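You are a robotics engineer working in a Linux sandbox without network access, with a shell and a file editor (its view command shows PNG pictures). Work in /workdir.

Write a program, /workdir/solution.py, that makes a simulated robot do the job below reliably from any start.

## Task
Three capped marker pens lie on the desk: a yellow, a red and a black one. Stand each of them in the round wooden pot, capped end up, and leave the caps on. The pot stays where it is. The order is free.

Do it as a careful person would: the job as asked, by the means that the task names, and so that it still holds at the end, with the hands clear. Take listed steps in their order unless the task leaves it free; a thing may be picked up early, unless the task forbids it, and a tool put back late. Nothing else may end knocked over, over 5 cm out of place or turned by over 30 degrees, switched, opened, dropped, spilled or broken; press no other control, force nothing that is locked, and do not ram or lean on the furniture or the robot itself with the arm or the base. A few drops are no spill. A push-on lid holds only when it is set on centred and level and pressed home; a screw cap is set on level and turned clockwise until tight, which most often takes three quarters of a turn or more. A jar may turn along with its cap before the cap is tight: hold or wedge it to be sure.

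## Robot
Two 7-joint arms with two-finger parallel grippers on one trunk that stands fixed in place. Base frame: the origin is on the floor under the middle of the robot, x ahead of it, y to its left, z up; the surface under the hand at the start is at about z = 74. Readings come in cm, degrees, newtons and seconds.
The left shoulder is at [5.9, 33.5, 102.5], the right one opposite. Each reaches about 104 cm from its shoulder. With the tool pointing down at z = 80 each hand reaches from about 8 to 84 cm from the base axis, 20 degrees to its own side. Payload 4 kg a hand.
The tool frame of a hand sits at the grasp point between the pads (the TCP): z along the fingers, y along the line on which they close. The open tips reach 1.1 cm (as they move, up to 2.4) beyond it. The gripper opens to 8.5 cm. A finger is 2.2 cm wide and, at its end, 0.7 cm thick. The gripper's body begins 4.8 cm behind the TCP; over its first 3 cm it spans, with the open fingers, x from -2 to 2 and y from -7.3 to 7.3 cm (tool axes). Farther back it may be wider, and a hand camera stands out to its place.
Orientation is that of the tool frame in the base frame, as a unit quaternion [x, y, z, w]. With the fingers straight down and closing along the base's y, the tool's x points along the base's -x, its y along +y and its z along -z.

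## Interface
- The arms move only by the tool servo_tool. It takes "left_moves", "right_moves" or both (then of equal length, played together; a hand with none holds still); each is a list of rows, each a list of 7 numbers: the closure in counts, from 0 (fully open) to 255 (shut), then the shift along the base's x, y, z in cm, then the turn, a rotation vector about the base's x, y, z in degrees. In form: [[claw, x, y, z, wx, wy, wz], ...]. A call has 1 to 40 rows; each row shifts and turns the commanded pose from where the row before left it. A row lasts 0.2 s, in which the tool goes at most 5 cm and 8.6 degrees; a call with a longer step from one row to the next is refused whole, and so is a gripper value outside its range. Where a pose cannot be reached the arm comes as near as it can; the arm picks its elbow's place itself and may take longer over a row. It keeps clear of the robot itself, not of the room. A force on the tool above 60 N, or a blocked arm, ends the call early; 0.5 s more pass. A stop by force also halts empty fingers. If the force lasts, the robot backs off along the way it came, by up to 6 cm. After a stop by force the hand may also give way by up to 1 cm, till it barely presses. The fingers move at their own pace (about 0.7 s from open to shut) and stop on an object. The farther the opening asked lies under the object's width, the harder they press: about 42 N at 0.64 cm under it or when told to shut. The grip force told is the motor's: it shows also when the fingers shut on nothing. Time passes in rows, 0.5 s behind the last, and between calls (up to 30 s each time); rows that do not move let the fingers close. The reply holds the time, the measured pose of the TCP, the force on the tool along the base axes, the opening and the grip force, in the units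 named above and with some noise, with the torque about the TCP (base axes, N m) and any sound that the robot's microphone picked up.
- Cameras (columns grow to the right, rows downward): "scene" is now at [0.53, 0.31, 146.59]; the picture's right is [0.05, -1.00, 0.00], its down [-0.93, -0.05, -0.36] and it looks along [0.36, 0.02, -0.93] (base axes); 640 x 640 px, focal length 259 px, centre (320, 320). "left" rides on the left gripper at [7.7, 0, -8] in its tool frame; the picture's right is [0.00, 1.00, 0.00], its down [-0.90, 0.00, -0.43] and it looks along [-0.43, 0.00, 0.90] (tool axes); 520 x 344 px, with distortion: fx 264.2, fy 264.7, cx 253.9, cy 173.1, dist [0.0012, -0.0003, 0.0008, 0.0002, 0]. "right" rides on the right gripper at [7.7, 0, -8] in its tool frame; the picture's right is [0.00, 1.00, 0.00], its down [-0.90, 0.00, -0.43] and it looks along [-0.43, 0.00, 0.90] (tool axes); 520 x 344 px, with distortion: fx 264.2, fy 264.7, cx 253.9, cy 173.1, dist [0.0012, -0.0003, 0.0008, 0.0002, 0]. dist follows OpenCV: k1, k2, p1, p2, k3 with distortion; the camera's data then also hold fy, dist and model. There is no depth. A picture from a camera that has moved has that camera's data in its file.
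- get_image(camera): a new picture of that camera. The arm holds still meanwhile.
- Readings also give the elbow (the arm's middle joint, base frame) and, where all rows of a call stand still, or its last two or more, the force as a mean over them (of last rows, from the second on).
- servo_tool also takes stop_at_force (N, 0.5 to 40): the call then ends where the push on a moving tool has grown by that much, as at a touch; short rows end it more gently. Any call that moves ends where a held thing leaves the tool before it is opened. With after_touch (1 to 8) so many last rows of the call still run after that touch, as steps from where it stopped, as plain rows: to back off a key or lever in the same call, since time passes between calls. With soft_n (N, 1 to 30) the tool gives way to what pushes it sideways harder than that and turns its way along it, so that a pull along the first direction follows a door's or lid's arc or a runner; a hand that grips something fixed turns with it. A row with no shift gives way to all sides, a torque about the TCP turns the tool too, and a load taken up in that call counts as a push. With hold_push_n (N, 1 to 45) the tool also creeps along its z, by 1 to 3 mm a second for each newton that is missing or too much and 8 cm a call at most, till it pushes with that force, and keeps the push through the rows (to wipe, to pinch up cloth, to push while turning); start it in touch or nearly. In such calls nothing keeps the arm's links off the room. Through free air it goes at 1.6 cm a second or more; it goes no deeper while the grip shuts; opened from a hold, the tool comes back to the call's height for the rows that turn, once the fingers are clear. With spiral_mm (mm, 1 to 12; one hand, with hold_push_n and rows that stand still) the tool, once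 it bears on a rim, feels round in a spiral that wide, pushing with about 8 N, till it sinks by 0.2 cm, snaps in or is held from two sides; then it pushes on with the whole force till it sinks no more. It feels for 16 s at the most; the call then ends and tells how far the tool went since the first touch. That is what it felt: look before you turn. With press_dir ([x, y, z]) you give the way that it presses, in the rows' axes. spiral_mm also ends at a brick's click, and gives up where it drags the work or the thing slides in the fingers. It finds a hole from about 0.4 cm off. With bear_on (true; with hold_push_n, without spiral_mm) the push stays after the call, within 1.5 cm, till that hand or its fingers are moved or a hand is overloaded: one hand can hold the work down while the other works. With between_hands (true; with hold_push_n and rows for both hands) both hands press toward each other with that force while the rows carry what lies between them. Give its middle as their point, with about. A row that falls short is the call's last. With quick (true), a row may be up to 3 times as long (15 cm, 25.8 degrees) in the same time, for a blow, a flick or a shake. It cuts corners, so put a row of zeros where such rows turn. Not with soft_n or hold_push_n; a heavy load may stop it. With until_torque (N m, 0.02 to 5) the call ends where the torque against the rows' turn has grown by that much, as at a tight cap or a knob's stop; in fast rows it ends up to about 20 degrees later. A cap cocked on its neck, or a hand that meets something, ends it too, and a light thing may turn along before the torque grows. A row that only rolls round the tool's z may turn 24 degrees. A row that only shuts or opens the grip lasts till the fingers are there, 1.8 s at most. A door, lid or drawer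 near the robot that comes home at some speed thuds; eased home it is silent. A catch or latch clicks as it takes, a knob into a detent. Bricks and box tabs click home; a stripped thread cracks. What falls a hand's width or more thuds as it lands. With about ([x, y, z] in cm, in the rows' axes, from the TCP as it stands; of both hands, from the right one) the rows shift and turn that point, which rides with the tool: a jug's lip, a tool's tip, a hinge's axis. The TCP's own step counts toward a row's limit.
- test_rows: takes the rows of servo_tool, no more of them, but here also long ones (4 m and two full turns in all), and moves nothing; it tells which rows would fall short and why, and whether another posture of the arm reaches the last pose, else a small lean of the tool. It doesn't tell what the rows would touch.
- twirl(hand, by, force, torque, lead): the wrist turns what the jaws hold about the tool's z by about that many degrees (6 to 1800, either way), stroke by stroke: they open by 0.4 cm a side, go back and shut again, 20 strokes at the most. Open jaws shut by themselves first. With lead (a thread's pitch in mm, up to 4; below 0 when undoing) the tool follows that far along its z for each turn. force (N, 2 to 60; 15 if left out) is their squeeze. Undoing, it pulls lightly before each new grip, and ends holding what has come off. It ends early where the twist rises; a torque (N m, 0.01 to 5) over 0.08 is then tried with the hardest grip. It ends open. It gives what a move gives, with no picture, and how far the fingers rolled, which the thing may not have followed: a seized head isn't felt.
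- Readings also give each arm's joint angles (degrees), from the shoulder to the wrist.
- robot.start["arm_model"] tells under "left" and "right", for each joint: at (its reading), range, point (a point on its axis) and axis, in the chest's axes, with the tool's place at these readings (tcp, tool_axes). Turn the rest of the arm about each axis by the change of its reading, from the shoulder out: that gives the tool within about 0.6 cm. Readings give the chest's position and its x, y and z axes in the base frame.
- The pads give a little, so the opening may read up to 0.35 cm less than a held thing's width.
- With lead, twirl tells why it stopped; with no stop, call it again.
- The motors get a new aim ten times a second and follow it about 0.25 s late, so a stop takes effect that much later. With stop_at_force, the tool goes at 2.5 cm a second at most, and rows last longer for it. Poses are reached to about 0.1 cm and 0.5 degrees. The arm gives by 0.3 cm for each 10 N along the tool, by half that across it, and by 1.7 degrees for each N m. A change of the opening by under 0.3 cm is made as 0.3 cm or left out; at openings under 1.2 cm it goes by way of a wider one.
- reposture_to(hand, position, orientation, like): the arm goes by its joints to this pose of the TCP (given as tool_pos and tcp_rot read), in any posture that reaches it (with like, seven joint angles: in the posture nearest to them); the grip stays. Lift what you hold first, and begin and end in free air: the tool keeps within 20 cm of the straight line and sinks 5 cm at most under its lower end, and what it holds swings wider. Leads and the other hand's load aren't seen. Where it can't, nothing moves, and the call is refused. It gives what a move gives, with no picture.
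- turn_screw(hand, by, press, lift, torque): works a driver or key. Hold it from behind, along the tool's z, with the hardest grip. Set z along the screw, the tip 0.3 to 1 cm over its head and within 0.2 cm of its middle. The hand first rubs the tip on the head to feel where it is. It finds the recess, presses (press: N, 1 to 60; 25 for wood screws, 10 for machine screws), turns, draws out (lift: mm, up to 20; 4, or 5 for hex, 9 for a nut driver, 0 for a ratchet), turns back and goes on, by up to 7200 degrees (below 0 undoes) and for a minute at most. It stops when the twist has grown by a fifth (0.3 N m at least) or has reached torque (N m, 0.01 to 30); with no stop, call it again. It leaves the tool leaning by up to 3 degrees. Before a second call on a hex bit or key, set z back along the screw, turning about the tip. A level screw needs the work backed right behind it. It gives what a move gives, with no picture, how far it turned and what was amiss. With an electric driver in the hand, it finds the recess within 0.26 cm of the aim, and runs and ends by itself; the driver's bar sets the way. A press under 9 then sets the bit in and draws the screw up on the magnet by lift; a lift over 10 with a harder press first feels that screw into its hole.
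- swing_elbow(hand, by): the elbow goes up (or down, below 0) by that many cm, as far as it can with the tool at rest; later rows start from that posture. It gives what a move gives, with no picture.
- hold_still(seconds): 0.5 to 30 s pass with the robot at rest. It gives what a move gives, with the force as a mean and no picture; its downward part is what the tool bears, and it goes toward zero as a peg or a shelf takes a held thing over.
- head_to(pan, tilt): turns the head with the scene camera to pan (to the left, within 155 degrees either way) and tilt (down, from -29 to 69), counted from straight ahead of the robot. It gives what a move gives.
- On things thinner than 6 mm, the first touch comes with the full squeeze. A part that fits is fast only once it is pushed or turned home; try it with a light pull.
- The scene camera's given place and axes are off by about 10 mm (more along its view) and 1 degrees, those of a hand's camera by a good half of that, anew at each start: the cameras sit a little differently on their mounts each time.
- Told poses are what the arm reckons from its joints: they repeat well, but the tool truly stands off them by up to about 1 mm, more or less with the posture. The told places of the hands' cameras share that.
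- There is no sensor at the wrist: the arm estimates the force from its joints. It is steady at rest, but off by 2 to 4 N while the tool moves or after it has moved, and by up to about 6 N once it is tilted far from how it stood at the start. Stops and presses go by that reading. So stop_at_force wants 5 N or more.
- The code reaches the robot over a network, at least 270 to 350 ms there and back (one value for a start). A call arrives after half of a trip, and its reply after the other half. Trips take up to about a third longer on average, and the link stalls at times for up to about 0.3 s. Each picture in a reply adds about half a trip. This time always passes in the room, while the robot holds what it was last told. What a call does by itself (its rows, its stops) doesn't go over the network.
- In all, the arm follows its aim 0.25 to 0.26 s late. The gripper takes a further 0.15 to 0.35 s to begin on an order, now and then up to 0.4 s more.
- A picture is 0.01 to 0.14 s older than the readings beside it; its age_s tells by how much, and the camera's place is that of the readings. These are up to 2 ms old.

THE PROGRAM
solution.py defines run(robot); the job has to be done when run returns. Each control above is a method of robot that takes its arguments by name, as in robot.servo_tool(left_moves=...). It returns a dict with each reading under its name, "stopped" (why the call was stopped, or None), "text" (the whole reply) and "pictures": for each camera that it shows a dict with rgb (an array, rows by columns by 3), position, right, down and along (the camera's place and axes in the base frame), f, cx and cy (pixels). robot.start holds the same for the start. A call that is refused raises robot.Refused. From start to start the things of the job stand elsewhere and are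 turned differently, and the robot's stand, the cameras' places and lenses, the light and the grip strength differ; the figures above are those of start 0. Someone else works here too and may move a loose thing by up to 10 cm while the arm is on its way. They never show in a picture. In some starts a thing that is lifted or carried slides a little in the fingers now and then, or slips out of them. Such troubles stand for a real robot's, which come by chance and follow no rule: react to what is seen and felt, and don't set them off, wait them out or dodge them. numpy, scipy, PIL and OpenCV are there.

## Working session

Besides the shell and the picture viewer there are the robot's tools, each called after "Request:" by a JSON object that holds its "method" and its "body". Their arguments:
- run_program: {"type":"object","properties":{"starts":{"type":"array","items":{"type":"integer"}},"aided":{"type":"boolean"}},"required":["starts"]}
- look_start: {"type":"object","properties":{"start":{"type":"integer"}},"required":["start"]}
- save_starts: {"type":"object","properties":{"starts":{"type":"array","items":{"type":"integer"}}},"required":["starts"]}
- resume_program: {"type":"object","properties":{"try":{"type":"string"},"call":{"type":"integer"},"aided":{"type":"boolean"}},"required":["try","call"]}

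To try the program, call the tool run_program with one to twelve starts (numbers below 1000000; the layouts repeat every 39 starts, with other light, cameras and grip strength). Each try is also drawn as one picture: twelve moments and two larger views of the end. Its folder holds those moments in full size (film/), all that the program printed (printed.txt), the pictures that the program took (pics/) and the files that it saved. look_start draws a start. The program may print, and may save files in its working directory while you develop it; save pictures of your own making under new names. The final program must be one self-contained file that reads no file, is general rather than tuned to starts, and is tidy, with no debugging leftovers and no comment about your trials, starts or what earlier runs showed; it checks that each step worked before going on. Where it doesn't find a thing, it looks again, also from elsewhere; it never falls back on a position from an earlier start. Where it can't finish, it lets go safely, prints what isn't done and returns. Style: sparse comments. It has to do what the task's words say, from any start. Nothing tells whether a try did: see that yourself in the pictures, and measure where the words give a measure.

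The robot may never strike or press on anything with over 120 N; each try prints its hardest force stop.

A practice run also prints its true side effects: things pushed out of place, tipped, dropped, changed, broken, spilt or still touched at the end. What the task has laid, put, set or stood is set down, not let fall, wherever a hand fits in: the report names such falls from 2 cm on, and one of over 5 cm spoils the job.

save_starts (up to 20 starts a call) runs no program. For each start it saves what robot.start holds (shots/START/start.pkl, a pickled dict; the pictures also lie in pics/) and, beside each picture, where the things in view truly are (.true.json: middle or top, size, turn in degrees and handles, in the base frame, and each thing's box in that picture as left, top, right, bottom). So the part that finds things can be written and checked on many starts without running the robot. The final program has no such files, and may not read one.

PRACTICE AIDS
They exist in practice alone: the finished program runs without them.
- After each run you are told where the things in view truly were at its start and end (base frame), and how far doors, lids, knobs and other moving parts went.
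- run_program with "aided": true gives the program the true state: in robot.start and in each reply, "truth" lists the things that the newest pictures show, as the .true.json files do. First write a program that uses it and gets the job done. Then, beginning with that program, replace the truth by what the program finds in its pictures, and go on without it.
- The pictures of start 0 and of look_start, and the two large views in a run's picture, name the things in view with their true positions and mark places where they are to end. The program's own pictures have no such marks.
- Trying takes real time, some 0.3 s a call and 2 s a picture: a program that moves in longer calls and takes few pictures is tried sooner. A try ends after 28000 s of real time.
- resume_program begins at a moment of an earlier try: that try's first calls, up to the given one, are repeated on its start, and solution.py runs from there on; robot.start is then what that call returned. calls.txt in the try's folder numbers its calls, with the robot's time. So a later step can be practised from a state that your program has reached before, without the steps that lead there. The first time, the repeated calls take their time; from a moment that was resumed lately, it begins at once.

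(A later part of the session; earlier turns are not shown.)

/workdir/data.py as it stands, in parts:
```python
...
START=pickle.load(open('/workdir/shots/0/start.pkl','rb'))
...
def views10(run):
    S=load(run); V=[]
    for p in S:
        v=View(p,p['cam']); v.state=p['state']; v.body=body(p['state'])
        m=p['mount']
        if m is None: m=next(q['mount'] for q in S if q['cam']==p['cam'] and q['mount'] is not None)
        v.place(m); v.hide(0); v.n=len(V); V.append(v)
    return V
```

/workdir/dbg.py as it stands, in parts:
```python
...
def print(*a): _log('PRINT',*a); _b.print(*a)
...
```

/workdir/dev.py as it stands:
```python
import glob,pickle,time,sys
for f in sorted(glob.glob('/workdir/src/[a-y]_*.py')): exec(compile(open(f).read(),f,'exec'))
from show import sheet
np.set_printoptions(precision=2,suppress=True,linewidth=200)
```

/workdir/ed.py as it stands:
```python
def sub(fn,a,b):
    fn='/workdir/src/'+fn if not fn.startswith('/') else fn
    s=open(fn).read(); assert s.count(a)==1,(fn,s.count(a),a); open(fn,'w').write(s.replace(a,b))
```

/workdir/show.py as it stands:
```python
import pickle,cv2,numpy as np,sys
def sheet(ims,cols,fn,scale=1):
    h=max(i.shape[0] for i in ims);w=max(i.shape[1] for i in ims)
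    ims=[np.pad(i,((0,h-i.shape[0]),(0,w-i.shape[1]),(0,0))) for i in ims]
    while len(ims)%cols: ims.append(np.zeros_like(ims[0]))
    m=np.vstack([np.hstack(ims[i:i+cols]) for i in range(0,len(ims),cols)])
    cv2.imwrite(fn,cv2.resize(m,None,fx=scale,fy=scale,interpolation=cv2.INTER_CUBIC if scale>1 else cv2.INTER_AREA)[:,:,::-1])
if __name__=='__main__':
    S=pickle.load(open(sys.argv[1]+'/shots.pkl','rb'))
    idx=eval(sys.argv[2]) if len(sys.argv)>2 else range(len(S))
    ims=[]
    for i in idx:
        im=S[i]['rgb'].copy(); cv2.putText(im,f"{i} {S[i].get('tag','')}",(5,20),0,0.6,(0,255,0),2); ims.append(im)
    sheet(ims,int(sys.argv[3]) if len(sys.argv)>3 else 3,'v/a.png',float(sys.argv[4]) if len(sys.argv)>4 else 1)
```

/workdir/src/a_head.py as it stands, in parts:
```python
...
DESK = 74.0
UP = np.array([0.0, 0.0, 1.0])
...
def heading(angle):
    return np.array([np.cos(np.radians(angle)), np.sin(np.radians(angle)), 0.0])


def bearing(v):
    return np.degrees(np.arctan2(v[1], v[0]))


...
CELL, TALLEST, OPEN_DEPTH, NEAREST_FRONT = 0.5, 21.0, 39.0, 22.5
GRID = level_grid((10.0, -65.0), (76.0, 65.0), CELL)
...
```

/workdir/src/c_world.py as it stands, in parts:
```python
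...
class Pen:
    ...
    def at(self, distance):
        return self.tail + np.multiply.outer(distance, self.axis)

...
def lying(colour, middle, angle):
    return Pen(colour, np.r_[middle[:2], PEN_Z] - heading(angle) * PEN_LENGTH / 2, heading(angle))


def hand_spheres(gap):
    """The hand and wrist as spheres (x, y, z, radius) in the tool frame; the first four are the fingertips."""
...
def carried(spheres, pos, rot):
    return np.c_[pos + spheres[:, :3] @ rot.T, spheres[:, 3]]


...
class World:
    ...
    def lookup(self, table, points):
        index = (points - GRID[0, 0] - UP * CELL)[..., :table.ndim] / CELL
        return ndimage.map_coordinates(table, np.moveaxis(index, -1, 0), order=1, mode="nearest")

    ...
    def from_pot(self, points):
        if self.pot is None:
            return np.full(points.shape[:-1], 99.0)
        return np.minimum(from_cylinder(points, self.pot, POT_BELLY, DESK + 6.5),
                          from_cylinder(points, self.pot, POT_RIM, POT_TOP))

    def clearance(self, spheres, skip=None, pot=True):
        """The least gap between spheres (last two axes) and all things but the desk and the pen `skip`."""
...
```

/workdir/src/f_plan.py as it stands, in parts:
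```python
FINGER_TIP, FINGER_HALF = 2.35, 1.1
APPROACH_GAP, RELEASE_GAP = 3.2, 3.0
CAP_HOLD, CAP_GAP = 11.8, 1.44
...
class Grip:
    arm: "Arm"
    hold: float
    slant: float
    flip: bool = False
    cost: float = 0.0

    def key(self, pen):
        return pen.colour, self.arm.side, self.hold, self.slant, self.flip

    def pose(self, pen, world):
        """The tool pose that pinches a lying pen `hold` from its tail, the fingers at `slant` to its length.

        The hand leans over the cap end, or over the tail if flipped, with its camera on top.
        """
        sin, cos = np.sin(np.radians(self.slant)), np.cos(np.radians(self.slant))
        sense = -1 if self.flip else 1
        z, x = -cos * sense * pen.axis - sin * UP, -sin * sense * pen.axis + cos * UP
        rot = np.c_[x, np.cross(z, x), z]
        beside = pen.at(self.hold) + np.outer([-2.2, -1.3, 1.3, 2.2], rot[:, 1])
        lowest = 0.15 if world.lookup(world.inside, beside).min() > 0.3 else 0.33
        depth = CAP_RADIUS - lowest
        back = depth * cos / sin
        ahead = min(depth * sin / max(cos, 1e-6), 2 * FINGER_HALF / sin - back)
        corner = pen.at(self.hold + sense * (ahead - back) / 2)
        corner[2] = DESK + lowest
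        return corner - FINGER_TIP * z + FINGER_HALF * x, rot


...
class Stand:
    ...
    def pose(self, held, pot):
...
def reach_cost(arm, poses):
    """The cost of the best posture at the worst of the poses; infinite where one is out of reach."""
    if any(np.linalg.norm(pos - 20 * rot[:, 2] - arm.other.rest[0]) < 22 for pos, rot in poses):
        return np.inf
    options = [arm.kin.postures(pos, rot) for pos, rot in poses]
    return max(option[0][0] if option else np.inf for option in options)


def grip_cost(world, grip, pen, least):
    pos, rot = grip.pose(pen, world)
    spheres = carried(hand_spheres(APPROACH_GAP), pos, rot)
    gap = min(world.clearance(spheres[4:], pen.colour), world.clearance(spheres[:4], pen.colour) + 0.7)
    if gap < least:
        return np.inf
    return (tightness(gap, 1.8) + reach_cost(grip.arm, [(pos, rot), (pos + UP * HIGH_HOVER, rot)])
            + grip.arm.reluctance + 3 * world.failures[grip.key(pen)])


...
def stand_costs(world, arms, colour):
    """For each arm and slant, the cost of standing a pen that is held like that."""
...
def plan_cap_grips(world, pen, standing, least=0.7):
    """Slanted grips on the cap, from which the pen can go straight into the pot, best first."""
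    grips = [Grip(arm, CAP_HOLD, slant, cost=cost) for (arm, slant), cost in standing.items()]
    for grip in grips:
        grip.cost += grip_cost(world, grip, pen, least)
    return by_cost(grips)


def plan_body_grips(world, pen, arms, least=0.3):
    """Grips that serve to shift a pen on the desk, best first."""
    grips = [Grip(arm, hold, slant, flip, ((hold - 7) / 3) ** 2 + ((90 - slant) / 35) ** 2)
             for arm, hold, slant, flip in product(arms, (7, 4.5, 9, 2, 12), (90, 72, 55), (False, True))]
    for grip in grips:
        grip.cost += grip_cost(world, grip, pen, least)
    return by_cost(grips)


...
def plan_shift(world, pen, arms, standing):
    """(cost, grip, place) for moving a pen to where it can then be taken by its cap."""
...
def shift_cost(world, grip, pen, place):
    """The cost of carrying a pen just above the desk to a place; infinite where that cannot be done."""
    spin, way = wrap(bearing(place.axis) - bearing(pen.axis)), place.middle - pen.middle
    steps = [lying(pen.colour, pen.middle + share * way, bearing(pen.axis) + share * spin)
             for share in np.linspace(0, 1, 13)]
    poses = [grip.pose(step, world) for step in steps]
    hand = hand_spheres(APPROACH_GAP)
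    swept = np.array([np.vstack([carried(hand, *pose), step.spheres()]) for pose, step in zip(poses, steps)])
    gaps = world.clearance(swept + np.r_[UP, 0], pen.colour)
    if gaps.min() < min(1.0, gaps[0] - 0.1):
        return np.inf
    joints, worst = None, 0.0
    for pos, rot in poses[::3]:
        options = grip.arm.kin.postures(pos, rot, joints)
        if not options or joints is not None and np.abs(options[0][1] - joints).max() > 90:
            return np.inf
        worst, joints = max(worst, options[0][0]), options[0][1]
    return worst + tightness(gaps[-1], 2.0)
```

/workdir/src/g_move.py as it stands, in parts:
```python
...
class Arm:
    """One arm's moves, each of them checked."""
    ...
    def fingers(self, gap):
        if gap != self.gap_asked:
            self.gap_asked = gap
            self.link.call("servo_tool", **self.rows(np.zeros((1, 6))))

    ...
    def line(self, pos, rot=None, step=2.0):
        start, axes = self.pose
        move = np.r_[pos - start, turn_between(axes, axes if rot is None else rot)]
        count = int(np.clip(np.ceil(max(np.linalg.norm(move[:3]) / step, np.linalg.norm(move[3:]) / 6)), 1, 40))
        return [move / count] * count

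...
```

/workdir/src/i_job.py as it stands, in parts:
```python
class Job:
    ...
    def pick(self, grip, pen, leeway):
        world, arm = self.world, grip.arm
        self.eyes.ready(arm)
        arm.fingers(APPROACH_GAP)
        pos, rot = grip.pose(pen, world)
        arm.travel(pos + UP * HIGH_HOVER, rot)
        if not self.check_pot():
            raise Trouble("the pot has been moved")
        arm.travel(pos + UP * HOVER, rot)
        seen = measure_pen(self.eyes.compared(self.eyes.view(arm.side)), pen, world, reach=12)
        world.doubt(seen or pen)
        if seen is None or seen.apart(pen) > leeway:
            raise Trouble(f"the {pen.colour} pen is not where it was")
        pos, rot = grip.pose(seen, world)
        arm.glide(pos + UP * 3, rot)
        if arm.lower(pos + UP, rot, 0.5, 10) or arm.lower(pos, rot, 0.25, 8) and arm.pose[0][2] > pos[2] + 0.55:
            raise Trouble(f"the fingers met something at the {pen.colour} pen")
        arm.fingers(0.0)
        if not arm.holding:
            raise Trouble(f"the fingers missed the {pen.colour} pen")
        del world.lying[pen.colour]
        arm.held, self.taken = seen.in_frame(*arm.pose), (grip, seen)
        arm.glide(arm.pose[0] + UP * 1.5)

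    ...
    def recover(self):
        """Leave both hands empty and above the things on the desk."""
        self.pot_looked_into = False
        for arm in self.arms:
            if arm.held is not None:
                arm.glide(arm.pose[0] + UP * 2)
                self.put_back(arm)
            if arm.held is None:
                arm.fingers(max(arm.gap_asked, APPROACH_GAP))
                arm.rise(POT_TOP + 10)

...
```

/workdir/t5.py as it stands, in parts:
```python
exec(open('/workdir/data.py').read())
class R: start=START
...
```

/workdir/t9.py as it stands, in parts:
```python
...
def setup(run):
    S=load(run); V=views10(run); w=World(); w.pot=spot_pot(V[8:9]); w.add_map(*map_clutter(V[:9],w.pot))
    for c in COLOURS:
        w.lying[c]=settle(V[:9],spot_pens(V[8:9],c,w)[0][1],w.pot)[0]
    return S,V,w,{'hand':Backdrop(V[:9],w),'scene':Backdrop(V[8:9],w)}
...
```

```bash
cd /workdir; cat last.py; python3 last.py 014; grep -v 'carry gap' runs/014_start198/log.txt | grep -v -e pot_unmoved -e 'lower ->' -e cap_step | cut -c1-190 | sed -n 1,110p
```

```text
import sys,glob,pickle,cv2,re
from show import sheet
ims=[]
for d in sorted(glob.glob(f'runs/{sys.argv[1]}_start*')):
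    S=pickle.load(open(d+'/shots.pkl','rb')); L=open(d+'/log.txt').read()
    i=int(re.findall(r'fit_pot \[V(\d+)\]',L)[-1])
    im=S[i]['rgb'][:260,120:400].copy(); cv2.putText(im,d.split('start')[1],(5,20),0,0.6,(0,255,0),2); ims.append(im)
sheet(ims,4,'v/a.png',1)
   0.0 map_desk 
  62.5    calibrate -> [ 0.58  0.1   0.13 -0.51 -0.34  0.44] 
  62.5    calibrate -> [ 0.94 -1.18  0.41 -1.26 -0.3  -0.48] 
  62.5    fit_pot [V8] [ 57.5 -21.   79.5] -> [ 56.8 -21.2  74. ] 
  62.5    spot_pot [V8] -> [ 56.8 -21.2  74. ] 
  73.6    measure_pen V9 Pen(black mid=[ 35.75 -26.5   74.75] b=92 up=0 cap=True)  16 -> Pen(black mid=[ 35.79 -26.58  74.75] b=-90 up=-0 cap=True) 
  79.0    measure_pen V10 Pen(red mid=[ 45.5  -21.5   74.75] b=88 up=0 cap=True)  16 -> Pen(red mid=[ 45.58 -21.63  74.75] b=-91 up=-0 cap=True) 
  85.5    measure_pen V11 Pen(yellow mid=[44.75 10.   74.75] b=92 up=0 cap=True)  16 -> Pen(yellow mid=[44.83  9.82 74.75] b=-90 up=-0 cap=True) 
  93.2    fit_pot [V12] [ 56.8 -21.2  74. ] -> [ 56.4 -20.8  74. ] 
  93.2 pick  Grip(right 11.8 55 False c=0.1) Pen(black mid=[ 35.79 -26.58  74.75] b=-90 up=-0 cap=True)
 102.3    measure_pen V14 Pen(black mid=[ 35.79 -26.58  74.75] b=-90 up=-0 cap=True)  -> Pen(black mid=[ 35.78 -26.53  74.75] b=-90 up=-0 cap=True) 
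 112.3    ! servo_tool stopped in row 4 (right hand): the held thing left the tool; the commanded  [] [array([ 39.03, -25.54,  79.19])] [array([ 1. , -1.5,  0.5])]
 112.3 PRINT the black pen slipped out of the fingers; looking again
 112.3 recover 
 126.5    measure_pen V16 Pen(black mid=[ 38.75 -20.75  74.75] b=92 up=0 cap=True)  16 -> Pen(black mid=[ 38.64 -20.47  74.75] b=-88 up=-0 cap=True) 
 130.3    fit_pot [V17] [ 56.4 -20.8  74. ] -> [ 56.5 -20.7  74. ] 
 130.3 pick  Grip(right 11.8 55 False c=0.1) Pen(yellow mid=[44.83  9.82 74.75] b=-90 up=-0 cap=True)
 138.7    measure_pen V19 Pen(yellow mid=[44.83  9.82 74.75] b=-90 up=-0 cap=True)  -> Pen(yellow mid=[44.78  9.97 74.75] b=-90 up=-0 cap=True) 
 156.7    held 21 20 like 0.63 0.55 same
 163.4 put_in  right Stand(75 75 c=0.0)
 173.9    ! servo_tool stopped in row 17 (right hand): the force on the tool changed by as much as [] [array([ 56.77, -19.66,  88.06])] [array([ 1.2, -0.3,  1.2])]
 191.3    fit_pot [V24] [ 56.5 -20.7  74. ] -> [ 56.5 -21.   74. ] 
 194.7    spot_potted [V24, V25] yellow [ 56.5 -21.   74. ] -> Pen(yellow mid=[ 57.28 -18.07  82.13] b=75 up=74 cap=True) 
 194.7 pick  Grip(right 11.8 48 False c=0.4) Pen(black mid=[ 38.64 -20.47  74.75] b=-88 up=-0 cap=True)
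 214.7    measure_pen V27 Pen(black mid=[ 38.64 -20.47  74.75] b=-88 up=-0 cap=True)  -> Pen(black mid=[ 38.58 -20.19  74.75] b=-87 up=-0 cap=True) 
 228.2 INJECT black tail [ 48.63 -16.69  86.03] cap [ 39.2  -26.63  88.92]
 229.7    ! servo_tool None ['heard: thud'] [array([ 41.05, -26.2 ,  90.11])] [array([ 1.2, -1.2, -0.6])]
 231.2 PRINT the black pen slipped out of the fingers; looking again
 231.2 recover 
 244.1    fit_pot [V29] [ 56.5 -21.   74. ] -> [ 56.4 -21.   74. ] 
 247.2    spot_potted [V29, V30] black [ 56.4 -21.   74. ] -> None 
 247.2    spot_potted [V29, V30] yellow [ 56.4 -21.   74. ] -> Pen(yellow mid=[ 57.18 -18.07  82.13] b=75 up=74 cap=True) 
 258.4    spot_potted [V29, V30, V31] black [ 56.4 -21.   74. ] -> None 
 258.4    spot_potted [V29, V30, V31] yellow [ 56.4 -21.   74. ] -> Pen(yellow mid=[ 57.18 -18.07  82.13] b=75 up=74 cap=True) 
 267.2    spot_potted [V29, V30, V31, V32] black [ 56.4 -21.   74. ] -> None 
 267.2    spot_potted [V29, V30, V31, V32] yellow [ 56.4 -21.   74. ] -> Pen(yellow mid=[ 57.18 -18.07  82.13] b=75 up=74 cap=True) 
 267.2 PRINT the black pen is not seen in the pot; looking again
 267.2 recover 
 280.0    measure_pen V34 Pen(black mid=[ 49.   -21.75  74.75] b=68 up=0 cap=True)  16 -> Pen(black mid=[ 48.63 -21.59  74.75] b=63 up=0 cap=False) 
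 282.9    fit_pot [V35] [ 56.4 -21.   74. ] -> [ 56.4 -20.9  74. ] 
 286.4    spot_potted [V35, V36] yellow [ 56.4 -20.9  74. ] -> Pen(yellow mid=[ 57.18 -17.97  82.13] b=75 up=74 cap=True) 
 286.4    plan_shift -> [inf, None, None] 
 286.4    plan_shift -> [5.47, Grip(right 2 55 True c=4.6), Pen(red mid=[ 41.58 -15.63  74.75] b=-91 up=0 cap=True)] 
 286.4 pick  Grip(right 2 55 True c=4.6) Pen(red mid=[ 45.58 -21.63  74.75] b=-91 up=-0 cap=True)
 303.5    measure_pen V38 Pen(red mid=[ 45.58 -21.63  74.75] b=-91 up=-0 cap=True)  -> Pen(red mid=[ 45.78 -20.68  74.75] b=-87 up=-0 cap=False) 
 311.9 lay  Grip(right 2 55 True c=4.6) Pen(red mid=[ 41.58 -15.63  74.75] b=-91 up=0 cap=True)
 332.6    measure_pen V40 Pen(black mid=[ 48.   -20.5   74.75] b=80 up=0 cap=True)  16 -> Pen(black mid=[ 48.03 -20.71  74.75] b=-101 up=-0 cap=True) 
 336.8    measure_pen V41 Pen(red mid=[ 41.5  -16.5   74.75] b=88 up=0 cap=True)  16 -> Pen(red mid=[ 41.58 -16.48  74.75] b=-91 up=-0 cap=True) 
 336.8 pick  Grip(right 11.8 55 False c=0.0) Pen(red mid=[ 41.58 -16.48  74.75] b=-91 up=-0 cap=True)
 354.6    measure_pen V43 Pen(red mid=[ 41.58 -16.48  74.75] b=-91 up=-0 cap=True)  -> Pen(red mid=[ 41.39 -16.35  74.75] b=-91 up=-0 cap=True) 
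 363.0 PRINT the red pen slipped out of the fingers; looking again
 363.0 recover 
 377.2    measure_pen V45 Pen(red mid=[ 40.5  -16.5   74.75] b=88 up=0 cap=True)  16 -> Pen(red mid=[ 40.41 -16.63  74.75] b=-91 up=-0 cap=True) 
 380.7    fit_pot [V46] [ 56.4 -20.9  74. ] -> [ 56.4 -21.   74. ] 
 384.0    spot_potted [V46, V47] yellow [ 56.4 -21.   74. ] -> Pen(yellow mid=[ 57.18 -18.07  82.13] b=75 up=74 cap=True) 
 384.0 pick  Grip(right 11.8 62 False c=0.4) Pen(red mid=[ 40.41 -16.63  74.75] b=-91 up=-0 cap=True)
 391.9    measure_pen V49 Pen(red mid=[ 40.41 -16.63  74.75] b=-91 up=-0 cap=True)  -> Pen(red mid=[ 40.37 -16.49  74.75] b=-91 up=-0 cap=True) 
 403.2 INJECT red tail [42.8  -9.56 79.11] cap [ 40.31 -23.34  78.78]
 406.1 PRINT the red pen slipped out of the fingers; looking again
 406.1 recover 
 420.5    measure_pen V51 Pen(red mid=[ 41.   -16.25  74.75] b=76 up=0 cap=True)  16 -> Pen(red mid=[ 40.97 -16.35  74.75] b=-102 up=-0 cap=True) 
 424.0    fit_pot [V52] [ 56.4 -21.   74. ] -> [ 56.4 -21.   74. ] 
 427.3    spot_potted [V52, V53] yellow [ 56.4 -21.   74. ] -> Pen(yellow mid=[ 57.18 -18.07  82.13] b=75 up=74 cap=True) 
 427.3 pick  Grip(right 11.8 68 False c=1.8) Pen(red mid=[ 40.97 -16.35  74.75] b=-102 up=-0 cap=True)
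 436.4    measure_pen V55 Pen(red mid=[ 40.97 -16.35  74.75] b=-102 up=-0 cap=True)  -> Pen(red mid=[ 40.92 -16.25  74.75] b=-102 up=-0 cap=True) 
 450.4    ! servo_tool stopped in row 15 (right hand): the held thing left the tool; the commanded [] [array([ 42.15, -15.21,  84.55])] [array([ 0.6, -0.7,  1.1])]
 450.4 PRINT the red pen slipped out of the fingers; looking again
 450.4 recover 
 467.1    measure_pen V57 Pen(red mid=[44.   -9.5  74.75] b=36 up=0 cap=True)  16 -> Pen(red mid=[43.86 -9.76 74.75] b=-145 up=-0 cap=True) 
 470.4    fit_pot [V58] [ 56.4 -21.   74. ] -> [ 56.4 -21.   74. ] 
 473.7    spot_potted [V58, V59] yellow [ 56.4 -21.   74. ] -> Pen(yellow mid=[ 57.18 -18.07  82.13] b=75 up=74 cap=True) 
 473.7 pick  Grip(right 11.8 68 False c=5.7) Pen(red mid=[43.86 -9.76 74.75] b=-145 up=-0 cap=True)
 487.6    measure_pen V61 Pen(red mid=[43.86 -9.76 74.75] b=-145 up=-0 cap=True)  -> Pen(red mid=[43.85 -9.64 74.75] b=-145 up=-0 cap=True) 
 511.5    held 63 62 like 0.77 0.54 same
 519.0 put_in  right Stand(90 170 c=0.1)
 531.2    ! servo_tool stopped in row 16 (right hand): the force on the tool changed by as much as [] [array([ 53.55, -22.45,  87.81])] [array([ 1.9, -0.9,  0.4])]
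 553.1    fit_pot [V66] [ 56.4 -21.   74. ] -> [ 56.4 -21.   74. ] 
 556.0    spot_potted [V66, V67] red [ 56.4 -21.   74. ] -> Pen(red mid=[ 57.57 -23.73  82.14] b=-67 up=74 cap=True) 
 556.0    spot_potted [V66, V67] yellow [ 56.4 -21.   74. ] -> Pen(yellow mid=[ 57.18 -18.07  82.13] b=75 up=74 cap=True) 
 556.0    plan_shift -> [inf, None, None] 
 556.0 PRINT no pen is in sight and in reach; looking again
 556.0 recover 
 558.7 map_desk 
 606.2    fit_pot [V76] [ 53.25 -19.5   79.5 ] -> [ 56.75 -22.    74.  ] 
 606.2    spot_pot [V76] -> [ 56.75 -22.    74.  ] 
 612.1    fit_pot [V77] [ 56.75 -22.    74.  ] -> [ 56.35 -21.    74.  ] 
 615.1    spot_potted [V77, V78] red [ 56.35 -21.    74.  ] -> Pen(red mid=[ 57.52 -23.73  82.14] b=-67 up=74 cap=True) 
 615.1    spot_potted [V77, V78] yellow [ 56.35 -21.    74.  ] -> Pen(yellow mid=[ 57.13 -18.07  82.13] b=75 up=74 cap=True) 
 615.1    plan_shift -> [inf, None, None] 
 615.1 PRINT no pen is in sight and in reach; looking again
 615.1 recover 
 615.1 map_desk 
 665.5    calibrate -> [ 0.49  0.4   0.14 -0.13  0.04 -0.24] 
 665.5    fit_pot [V87] [ 53.5  -19.75  79.5 ] -> [ 56.8  -21.95  74.  ] 
 665.5    spot_pot [V87] -> [ 56.8  -21.95  74.  ] 
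 672.8    fit_pot [V88] [ 56.8  -21.95  74.  ] -> [ 56.4  -20.95  74.  ] 
 675.9    spot_potted [V88, V89] red [ 56.4  -20.95  74.  ] -> Pen(red mid=[ 57.57 -23.68  82.14] b=-67 up=74 cap=True) 
 675.9    spot_potted [V88, V89] yellow [ 56.4  -20.95  74.  ] -> Pen(yellow mid=[ 57.18 -18.02  82.13] b=75 up=74 cap=True) 
 675.9 pick  Grip(right 11.8 62 False c=2.9) Pen(black mid=[ 48.03 -20.71  74.75] b=-101 up=-0 cap=True)
 685.5    measure_pen V91 Pen(black mid=[ 48.03 -20.71  74.75] b=-101 up=-0 cap=True)  -> Pen(black mid=[ 47.89 -20.71  74.75] b=-102 up=-0 cap=True) 
 695.1 PRINT the black pen slipped out of the fingers; looking again
 695.1 recover 
 709.3    measure_pen V93 Pen(black mid=[ 43.   -18.75  74.75] b=80 up=0 cap=True)  16 -> Pen(black mid=[ 43.1  -18.78  74.75] b=-101 up=-0 cap=True) 
 712.5    fit_pot [V94] [ 56.4  -20.95  74.  ] -> [ 56.4  -20.95  74.  ] 
 715.9    spot_potted [V94, V95] red [ 56.4  -20.95  74.  ] -> Pen(red mid=[ 57.57 -23.68  82.14] b=-67 up=74 cap=True) 
 715.9    spot_potted [V94, V95] yellow [ 56.4  -20.95  74.  ] -> Pen(yellow mid=[ 57.18 -18.02  82.13] b=75 up=74 cap=True) 
 715.9 pick  Grip(right 11.8 68 False c=1.7) Pen(black mid=[ 43.1  -18.78  74.75] b=-101 up=-0 cap=True)
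 724.0    measure_pen V97 Pen(black mid=[ 43.1  -18.78  74.75] b=-101 up=-0 cap=True)  -> Pen(black mid=[ 43.05 -18.71  74.75] b=-101 up=-0 cap=False) 
 745.4    held 99 98 like 0.50 -0.36 same
 751.8 put_in  right Stand(60 180 c=0.3)
```

View /workdir/v/a.png

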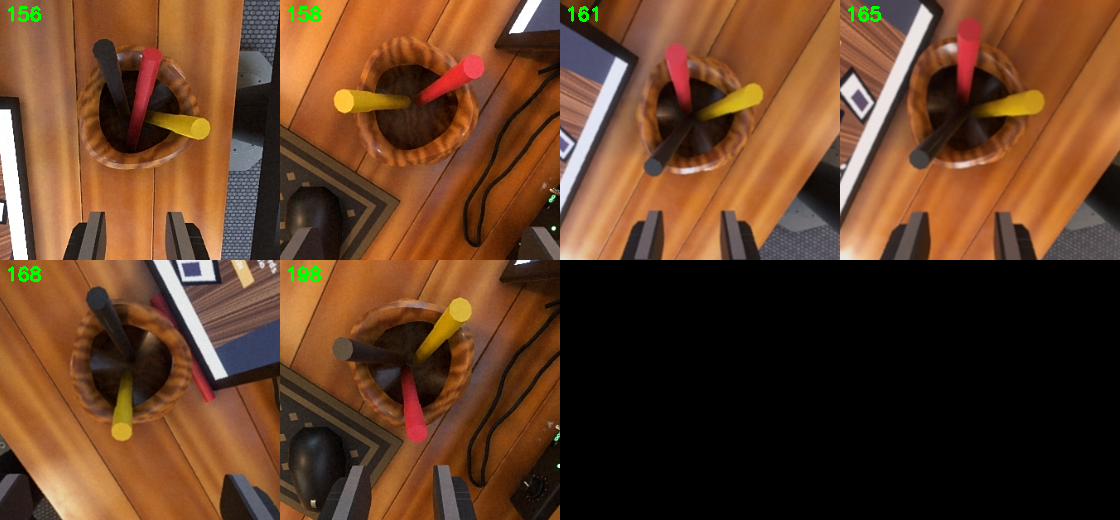

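```bash
cd /workdir; nproc; cat > t10.py <<'EOF'
exec(open('t9.py').read().split("if __name__")[0])
class L: state=START
def arms_for(w):
    A=[Arm(L,w,'right',0.),Arm(L,w,'left',8.)]; A[0].other,A[1].other=A[::-1]; return A
def draw(w,pens=(),scale=4):
    im=np.uint8(np.clip(w.height/8,0,1)*200); im=np.dstack([im]*3); im[~w.bare&(w.height==0)]=(0,0,90)
    im=cv2.resize(im,None,fx=scale,fy=scale,interpolation=cv2.INTER_NEAREST)
    px=lambda p:(int((p[1]-GRID[0,0,1])/CELL*scale),int((p[0]-GRID[0,0,0])/CELL*scale))
    cv2.circle(im,px(w.pot),int(6.7/CELL*scale),(255,150,0),1)
    for p,c in pens: cv2.line(im,px(p.tail),px(p.at(14)),c,1); cv2.circle(im,px(p.at(14)),2,c,-1)
    return im[::-1,::-1][int((76-w.front-42)/CELL*scale) if 76-w.front>42 else 0:int((76-w.front+3)/CELL*scale),int(25/CELL*scale):int(115/CELL*scale)].copy()
def one(run):
    S,V,w,B=setup(run); A=arms_for(w); rng=np.random.default_rng(1); out=[]
    w.lying={}; standing=stand_costs(w,A,'red'); n=0
    while len(out)<50:
        c=w.pot+heading(rng.uniform(0,360))*rng.uniform(7,16); p=lying('red',c,rng.uniform(0,360))
        pts=p.at(np.linspace(0,14,15))
        if np.linalg.norm((pts-w.pot)[:,:2],axis=1).min()<6.8 or pts[:,0].min()<w.front or pts[:,0].max()>w.front+27 or w.lookup(w.field,pts+UP*3.5).min()<0: continue
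        w.lying={'red':p}
        ok=bool(plan_cap_grips(w,p,standing)) or np.isfinite(plan_shift(w,p,A,standing)[0])
        out.append((p,(0,255,0) if ok else (255,0,0)))
    print(run,sum(c[0]==0 for p,c in out),'of',len(out),flush=True)
    return draw(w,out)
if __name__=='__main__':
    from multiprocessing import Pool
    with Pool(4) as P: ims=P.map(one,['014_start198','014_start168','014_start161','014_start156'])
    sheet(ims,2,'v/a.png',1)
EOF
time OMP_NUM_THREADS=1 python3 t10.py
```

```text
2
014_start161 47 of 50
014_start156 46 of 50Traceback (most recent call last):
  File "/workdir/t10.py", line 27, in <module>
    sheet(ims,2,'v/a.png',1)
    ~~~~~^^^^^^^^^^^^^^^^^^^
  File "/workdir/show.py", line 3, in sheet
    h=max(i.shape[0] for i in ims);w=max(i.shape[1] for i in ims)
  File "/workdir/show.py", line 3, in <genexpr>
    h=max(i.shape[0] for i in ims);w=max(i.shape[1] for i in ims)
          ^^^^^^^
AttributeError: 'NoneType' object has no attribute 'shape'

real	0m33.840s
user	0m55.862s
sys	0m1.667s
```

View /workdir/v/a.png

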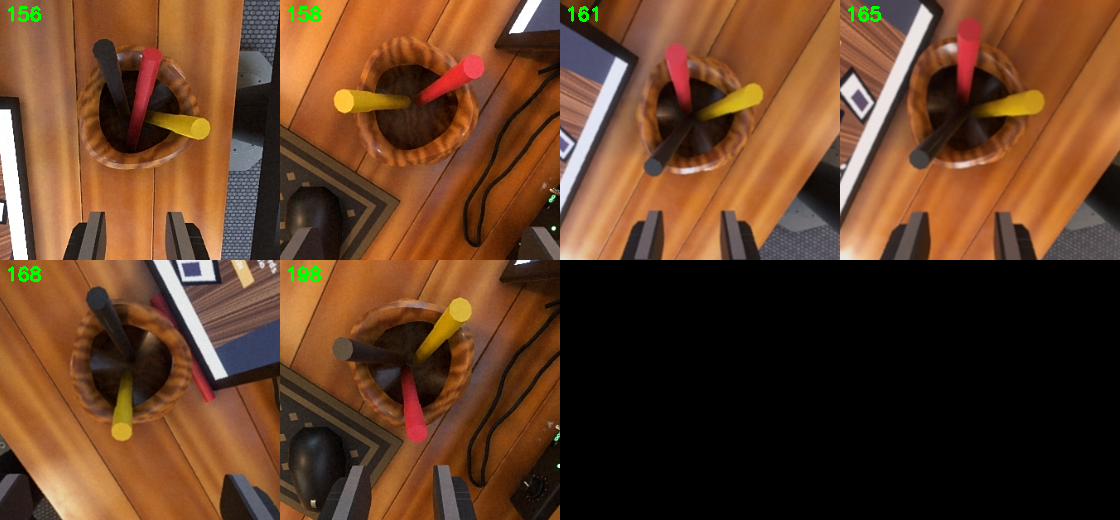

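```bash
cd /workdir; free -g | head -2; sed -i 's/^    from multiprocessing import Pool$//; s/^    with Pool(4) as P: ims=P.map(one,\(.*\))$/    ims=list(map(one,\1))/' t10.py; tail -5 t10.py; rm v/a.png; time python3 t10.py
```

```text
               total        used        free      shared  buff/cache   available
Mem:               3           0           3           0           0           3
    return draw(w,out)
if __name__=='__main__':

    ims=list(map(one,['014_start198','014_start168','014_start161','014_start156']))
    sheet(ims,2,'v/a.png',1)Traceback (most recent call last):
  File "/workdir/t10.py", line 27, in <module>
    sheet(ims,2,'v/a.png',1)
    ~~~~~^^^^^^^^^^^^^^^^^^^
  File "/workdir/show.py", line 3, in sheet
    h=max(i.shape[0] for i in ims);w=max(i.shape[1] for i in ims)
ValueError: max() iterable argument is empty

real	0m0.934s
user	0m1.003s
sys	0m0.202s
```

```bash
cd /workdir; python3 - <<'EOF'
from ed import sub
sub('/workdir/data.py',"m=next(q['mount'] for q in S if q['cam']==p['cam'] and q['mount'] is not None)","m=next((q['mount'] for q in S if q['cam']==p['cam'] and q['mount'] is not None),np.zeros(6))")
EOF
time python3 t10.py
```

```text
014_start198 46 of 50
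014_start168 49 of 50
014_start161 47 of 50
014_start156 46 of 50
real	1m34.378s
user	1m34.008s
sys	0m0.904s
```

View /workdir/v/a.png

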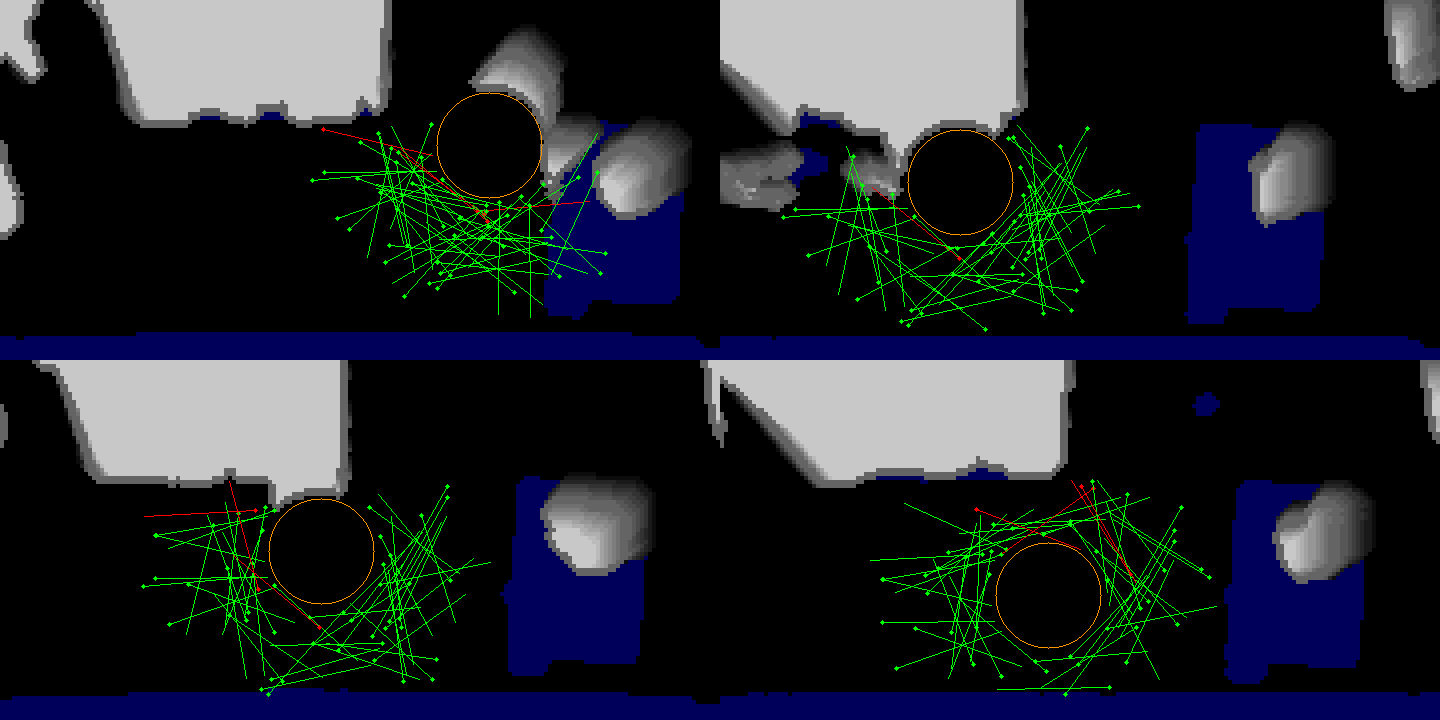

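```bash
cd /workdir; python3 - <<'EOF'
from ed import sub
sub('f_plan.py','APPROACH_GAP, RELEASE_GAP = 3.2, 3.0','APPROACH_GAP, NARROW_GAP, RELEASE_GAP = 3.2, 2.3, 3.0')
sub('f_plan.py','''    flip: bool = False
    cost: float = 0.0
''','''    flip: bool = False
    gap: float = APPROACH_GAP
    cost: float = 0.0
''')
sub('f_plan.py','''    spheres = carried(hand_spheres(APPROACH_GAP), pos, rot)
''','''    spheres = carried(hand_spheres(grip.gap), pos, rot)
''')
sub('f_plan.py','''    grips = [Grip(arm, hold, slant, flip, ((hold - 7) / 3) ** 2 + ((90 - slant) / 35) ** 2)
             for arm, hold, slant, flip in product(arms, (7, 4.5, 9, 2, 12), (90, 72, 55), (False, True))]
    for grip in grips:
        grip.cost += grip_cost(world, grip, pen, least)
''','''    grips = [Grip(*choice) for choice in product(arms, (7, 4.5, 9, 2, 12, 1, 13), (90, 72, 55, 42), (False, True),
                                                 (APPROACH_GAP, NARROW_GAP))]
    for grip in grips:
        grip.cost = ((grip.hold - 7) / 3) ** 2 + ((90 - grip.slant) / 35) ** 2 + 4 * (APPROACH_GAP - grip.gap)
        grip.cost += grip_cost(world, grip, pen, least)
''')
sub('f_plan.py','''    hand = hand_spheres(APPROACH_GAP)
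    swept''','''    hand = hand_spheres(grip.gap)
    swept''')
sub('i_job.py','''        arm.fingers(APPROACH_GAP)
        pos, rot = grip.pose(pen, world)''','''        arm.fingers(grip.gap)
        pos, rot = grip.pose(pen, world)''')
sub('i_job.py','''                arm.fingers(max(arm.gap_asked, APPROACH_GAP))''','''                arm.fingers(max(arm.gap_asked, NARROW_GAP))''')
sub('/workdir/t10.py',"        out.append(","        if not ok: print(run,p.middle,bearing(p.axis),len(plan_body_grips(w,p,A)))\n        out.append(")
EOF
time python3 t10.py
```

```text
014_start198 [57.19 -7.29 74.75] 76.20290733870378 0
014_start198 [ 49.22 -26.67  74.75] 95.16230248763718 0
014_start198 [ 51.79 -15.58  74.75] -129.5961990056364 0
014_start198 [ 52.34 -14.87  74.75] -126.09616472523373 0
014_start198 46 of 50
014_start168 [38.14 15.52 74.75] -129.5961990056364 0
014_start168 49 of 50
014_start161 [55.85 15.   74.75] -87.00988967862537 0
014_start161 [53.1   9.53 74.75] -164.97491050700447 0
014_start161 48 of 50
014_start156 [44.27  1.44 74.75] 69.04753802048393 0
014_start156 49 of 50
real	1m57.002s
user	1m55.617s
sys	0m1.232s
```

```bash
cd /workdir; cat > t11.py <<'EOF'
exec(open('t10.py').read().split("def one")[0])
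S,V,w,B=setup('014_start198'); A=arms_for(w); print(w.pot)
for m,b in(((51.79,-15.58),-129.6),((49.22,-26.67),95.2),((57.19,-7.29),76.2)):
  p=lying('red',np.array(m),b); w.lying={'red':p}
  for hold,flip in((13,False),(1,True)):
    for sl in (55,42,30):
        g=Grip(A[0],hold,sl,flip,2.3); pos,rot=g.pose(p,w); sp=carried(hand_spheres(2.3),pos,rot)
        each=np.array([w.clearance(s[None],'red') for s in sp]); i=np.argmin(each[4:])+4
        print(m,hold,sl,'tips %.1f'%each[:4].min(),'rest %.1f'%each[i],hand_spheres(2.3)[i],'pot %.1f'%(w.from_pot(sp[i,:3])-sp[i,3]),'desk %.1f'%(sp[4:,2]-sp[4:,3]-DESK).min(),[round(reach_cost(a,[(pos,rot),(pos+UP*16,rot)]),1) for a in A])
EOF
python3 t11.py
```

```text
[ 56.8 -21.2  74. ]
(51.79, -15.58) 13 55 tips -0.2 rest -0.2 [ 0.    2.45 -1.    1.4 ] pot -0.2 desk 1.2 [np.float64(1.2), inf]
(51.79, -15.58) 13 42 tips -0.2 rest 0.1 [0.45 1.75 0.6  0.8 ] pot 0.1 desk 1.0 [np.float64(1.3), inf]
(51.79, -15.58) 13 30 tips -0.2 rest 0.2 [0.45 1.75 0.6  0.8 ] pot 0.2 desk 0.8 [inf, inf]
(51.79, -15.58) 1 55 tips 1.3 rest -6.2 [  0.    0.  -20.    4.3] pot 13.2 desk 1.2 [inf, np.float64(0.0)]
(51.79, -15.58) 1 42 tips 1.3 rest -9.2 [  0.    0.  -20.    4.3] pot 15.1 desk 1.0 [inf, np.float64(0.0)]
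(51.79, -15.58) 1 30 tips 1.3 rest -11.0 [  0.    0.  -25.    4.8] pot 20.7 desk 0.8 [inf, inf]
(49.22, -26.67) 13 55 tips -0.9 rest -2.3 [ 0.   -3.45 -2.6   1.3 ] pot -2.3 desk 1.2 [np.float64(0.0), np.float64(0.2)]
(49.22, -26.67) 13 42 tips -0.9 rest -1.8 [ 0.   -3.45 -2.6   1.3 ] pot -1.8 desk 1.0 [np.float64(0.0), np.float64(0.1)]
(49.22, -26.67) 13 30 tips -0.9 rest -1.6 [ 0.   -2.45 -1.    1.4 ] pot -1.6 desk 0.8 [np.float64(0.1), np.float64(0.2)]
(49.22, -26.67) 1 55 tips 0.6 rest -2.4 [-0.8   1.95 -4.    1.4 ] pot 7.5 desk 1.3 [np.float64(0.0), inf]
(49.22, -26.67) 1 42 tips 0.7 rest -3.1 [-0.8   1.95 -4.    1.4 ] pot 8.3 desk 1.2 [np.float64(0.0), inf]
(49.22, -26.67) 1 30 tips 0.8 rest -3.7 [-0.8   1.95 -4.    1.4 ] pot 8.9 desk 1.0 [np.float64(0.0), inf]
(57.19, -7.29) 13 55 tips -1.8 rest -5.8 [ 0.  -6.  -6.4  1.1] pot 16.4 desk 1.3 [inf, np.float64(0.0)]
(57.19, -7.29) 13 42 tips -1.8 rest -6.4 [  0.    0.  -25.    4.8] pot 30.1 desk 1.2 [inf, np.float64(0.0)]
(57.19, -7.29) 13 30 tips -1.8 rest -6.9 [  0.    0.  -20.    4.3] pot 27.8 desk 1.0 [inf, np.float64(0.0)]
(57.19, -7.29) 1 55 tips 0.3 rest -4.2 [-4.3  0.  -9.7  2.3] pot -4.2 desk 1.2 [np.float64(0.0), inf]
(57.19, -7.29) 1 42 tips 0.4 rest -5.1 [ 0.   2.4 -7.5  2.4] pot -5.1 desk 1.0 [np.float64(0.0), inf]
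(57.19, -7.29) 1 30 tips 0.6 rest -6.7 [ 0.   2.4 -7.5  2.4] pot -6.7 desk 0.8 [np.float64(0.3), inf]
```

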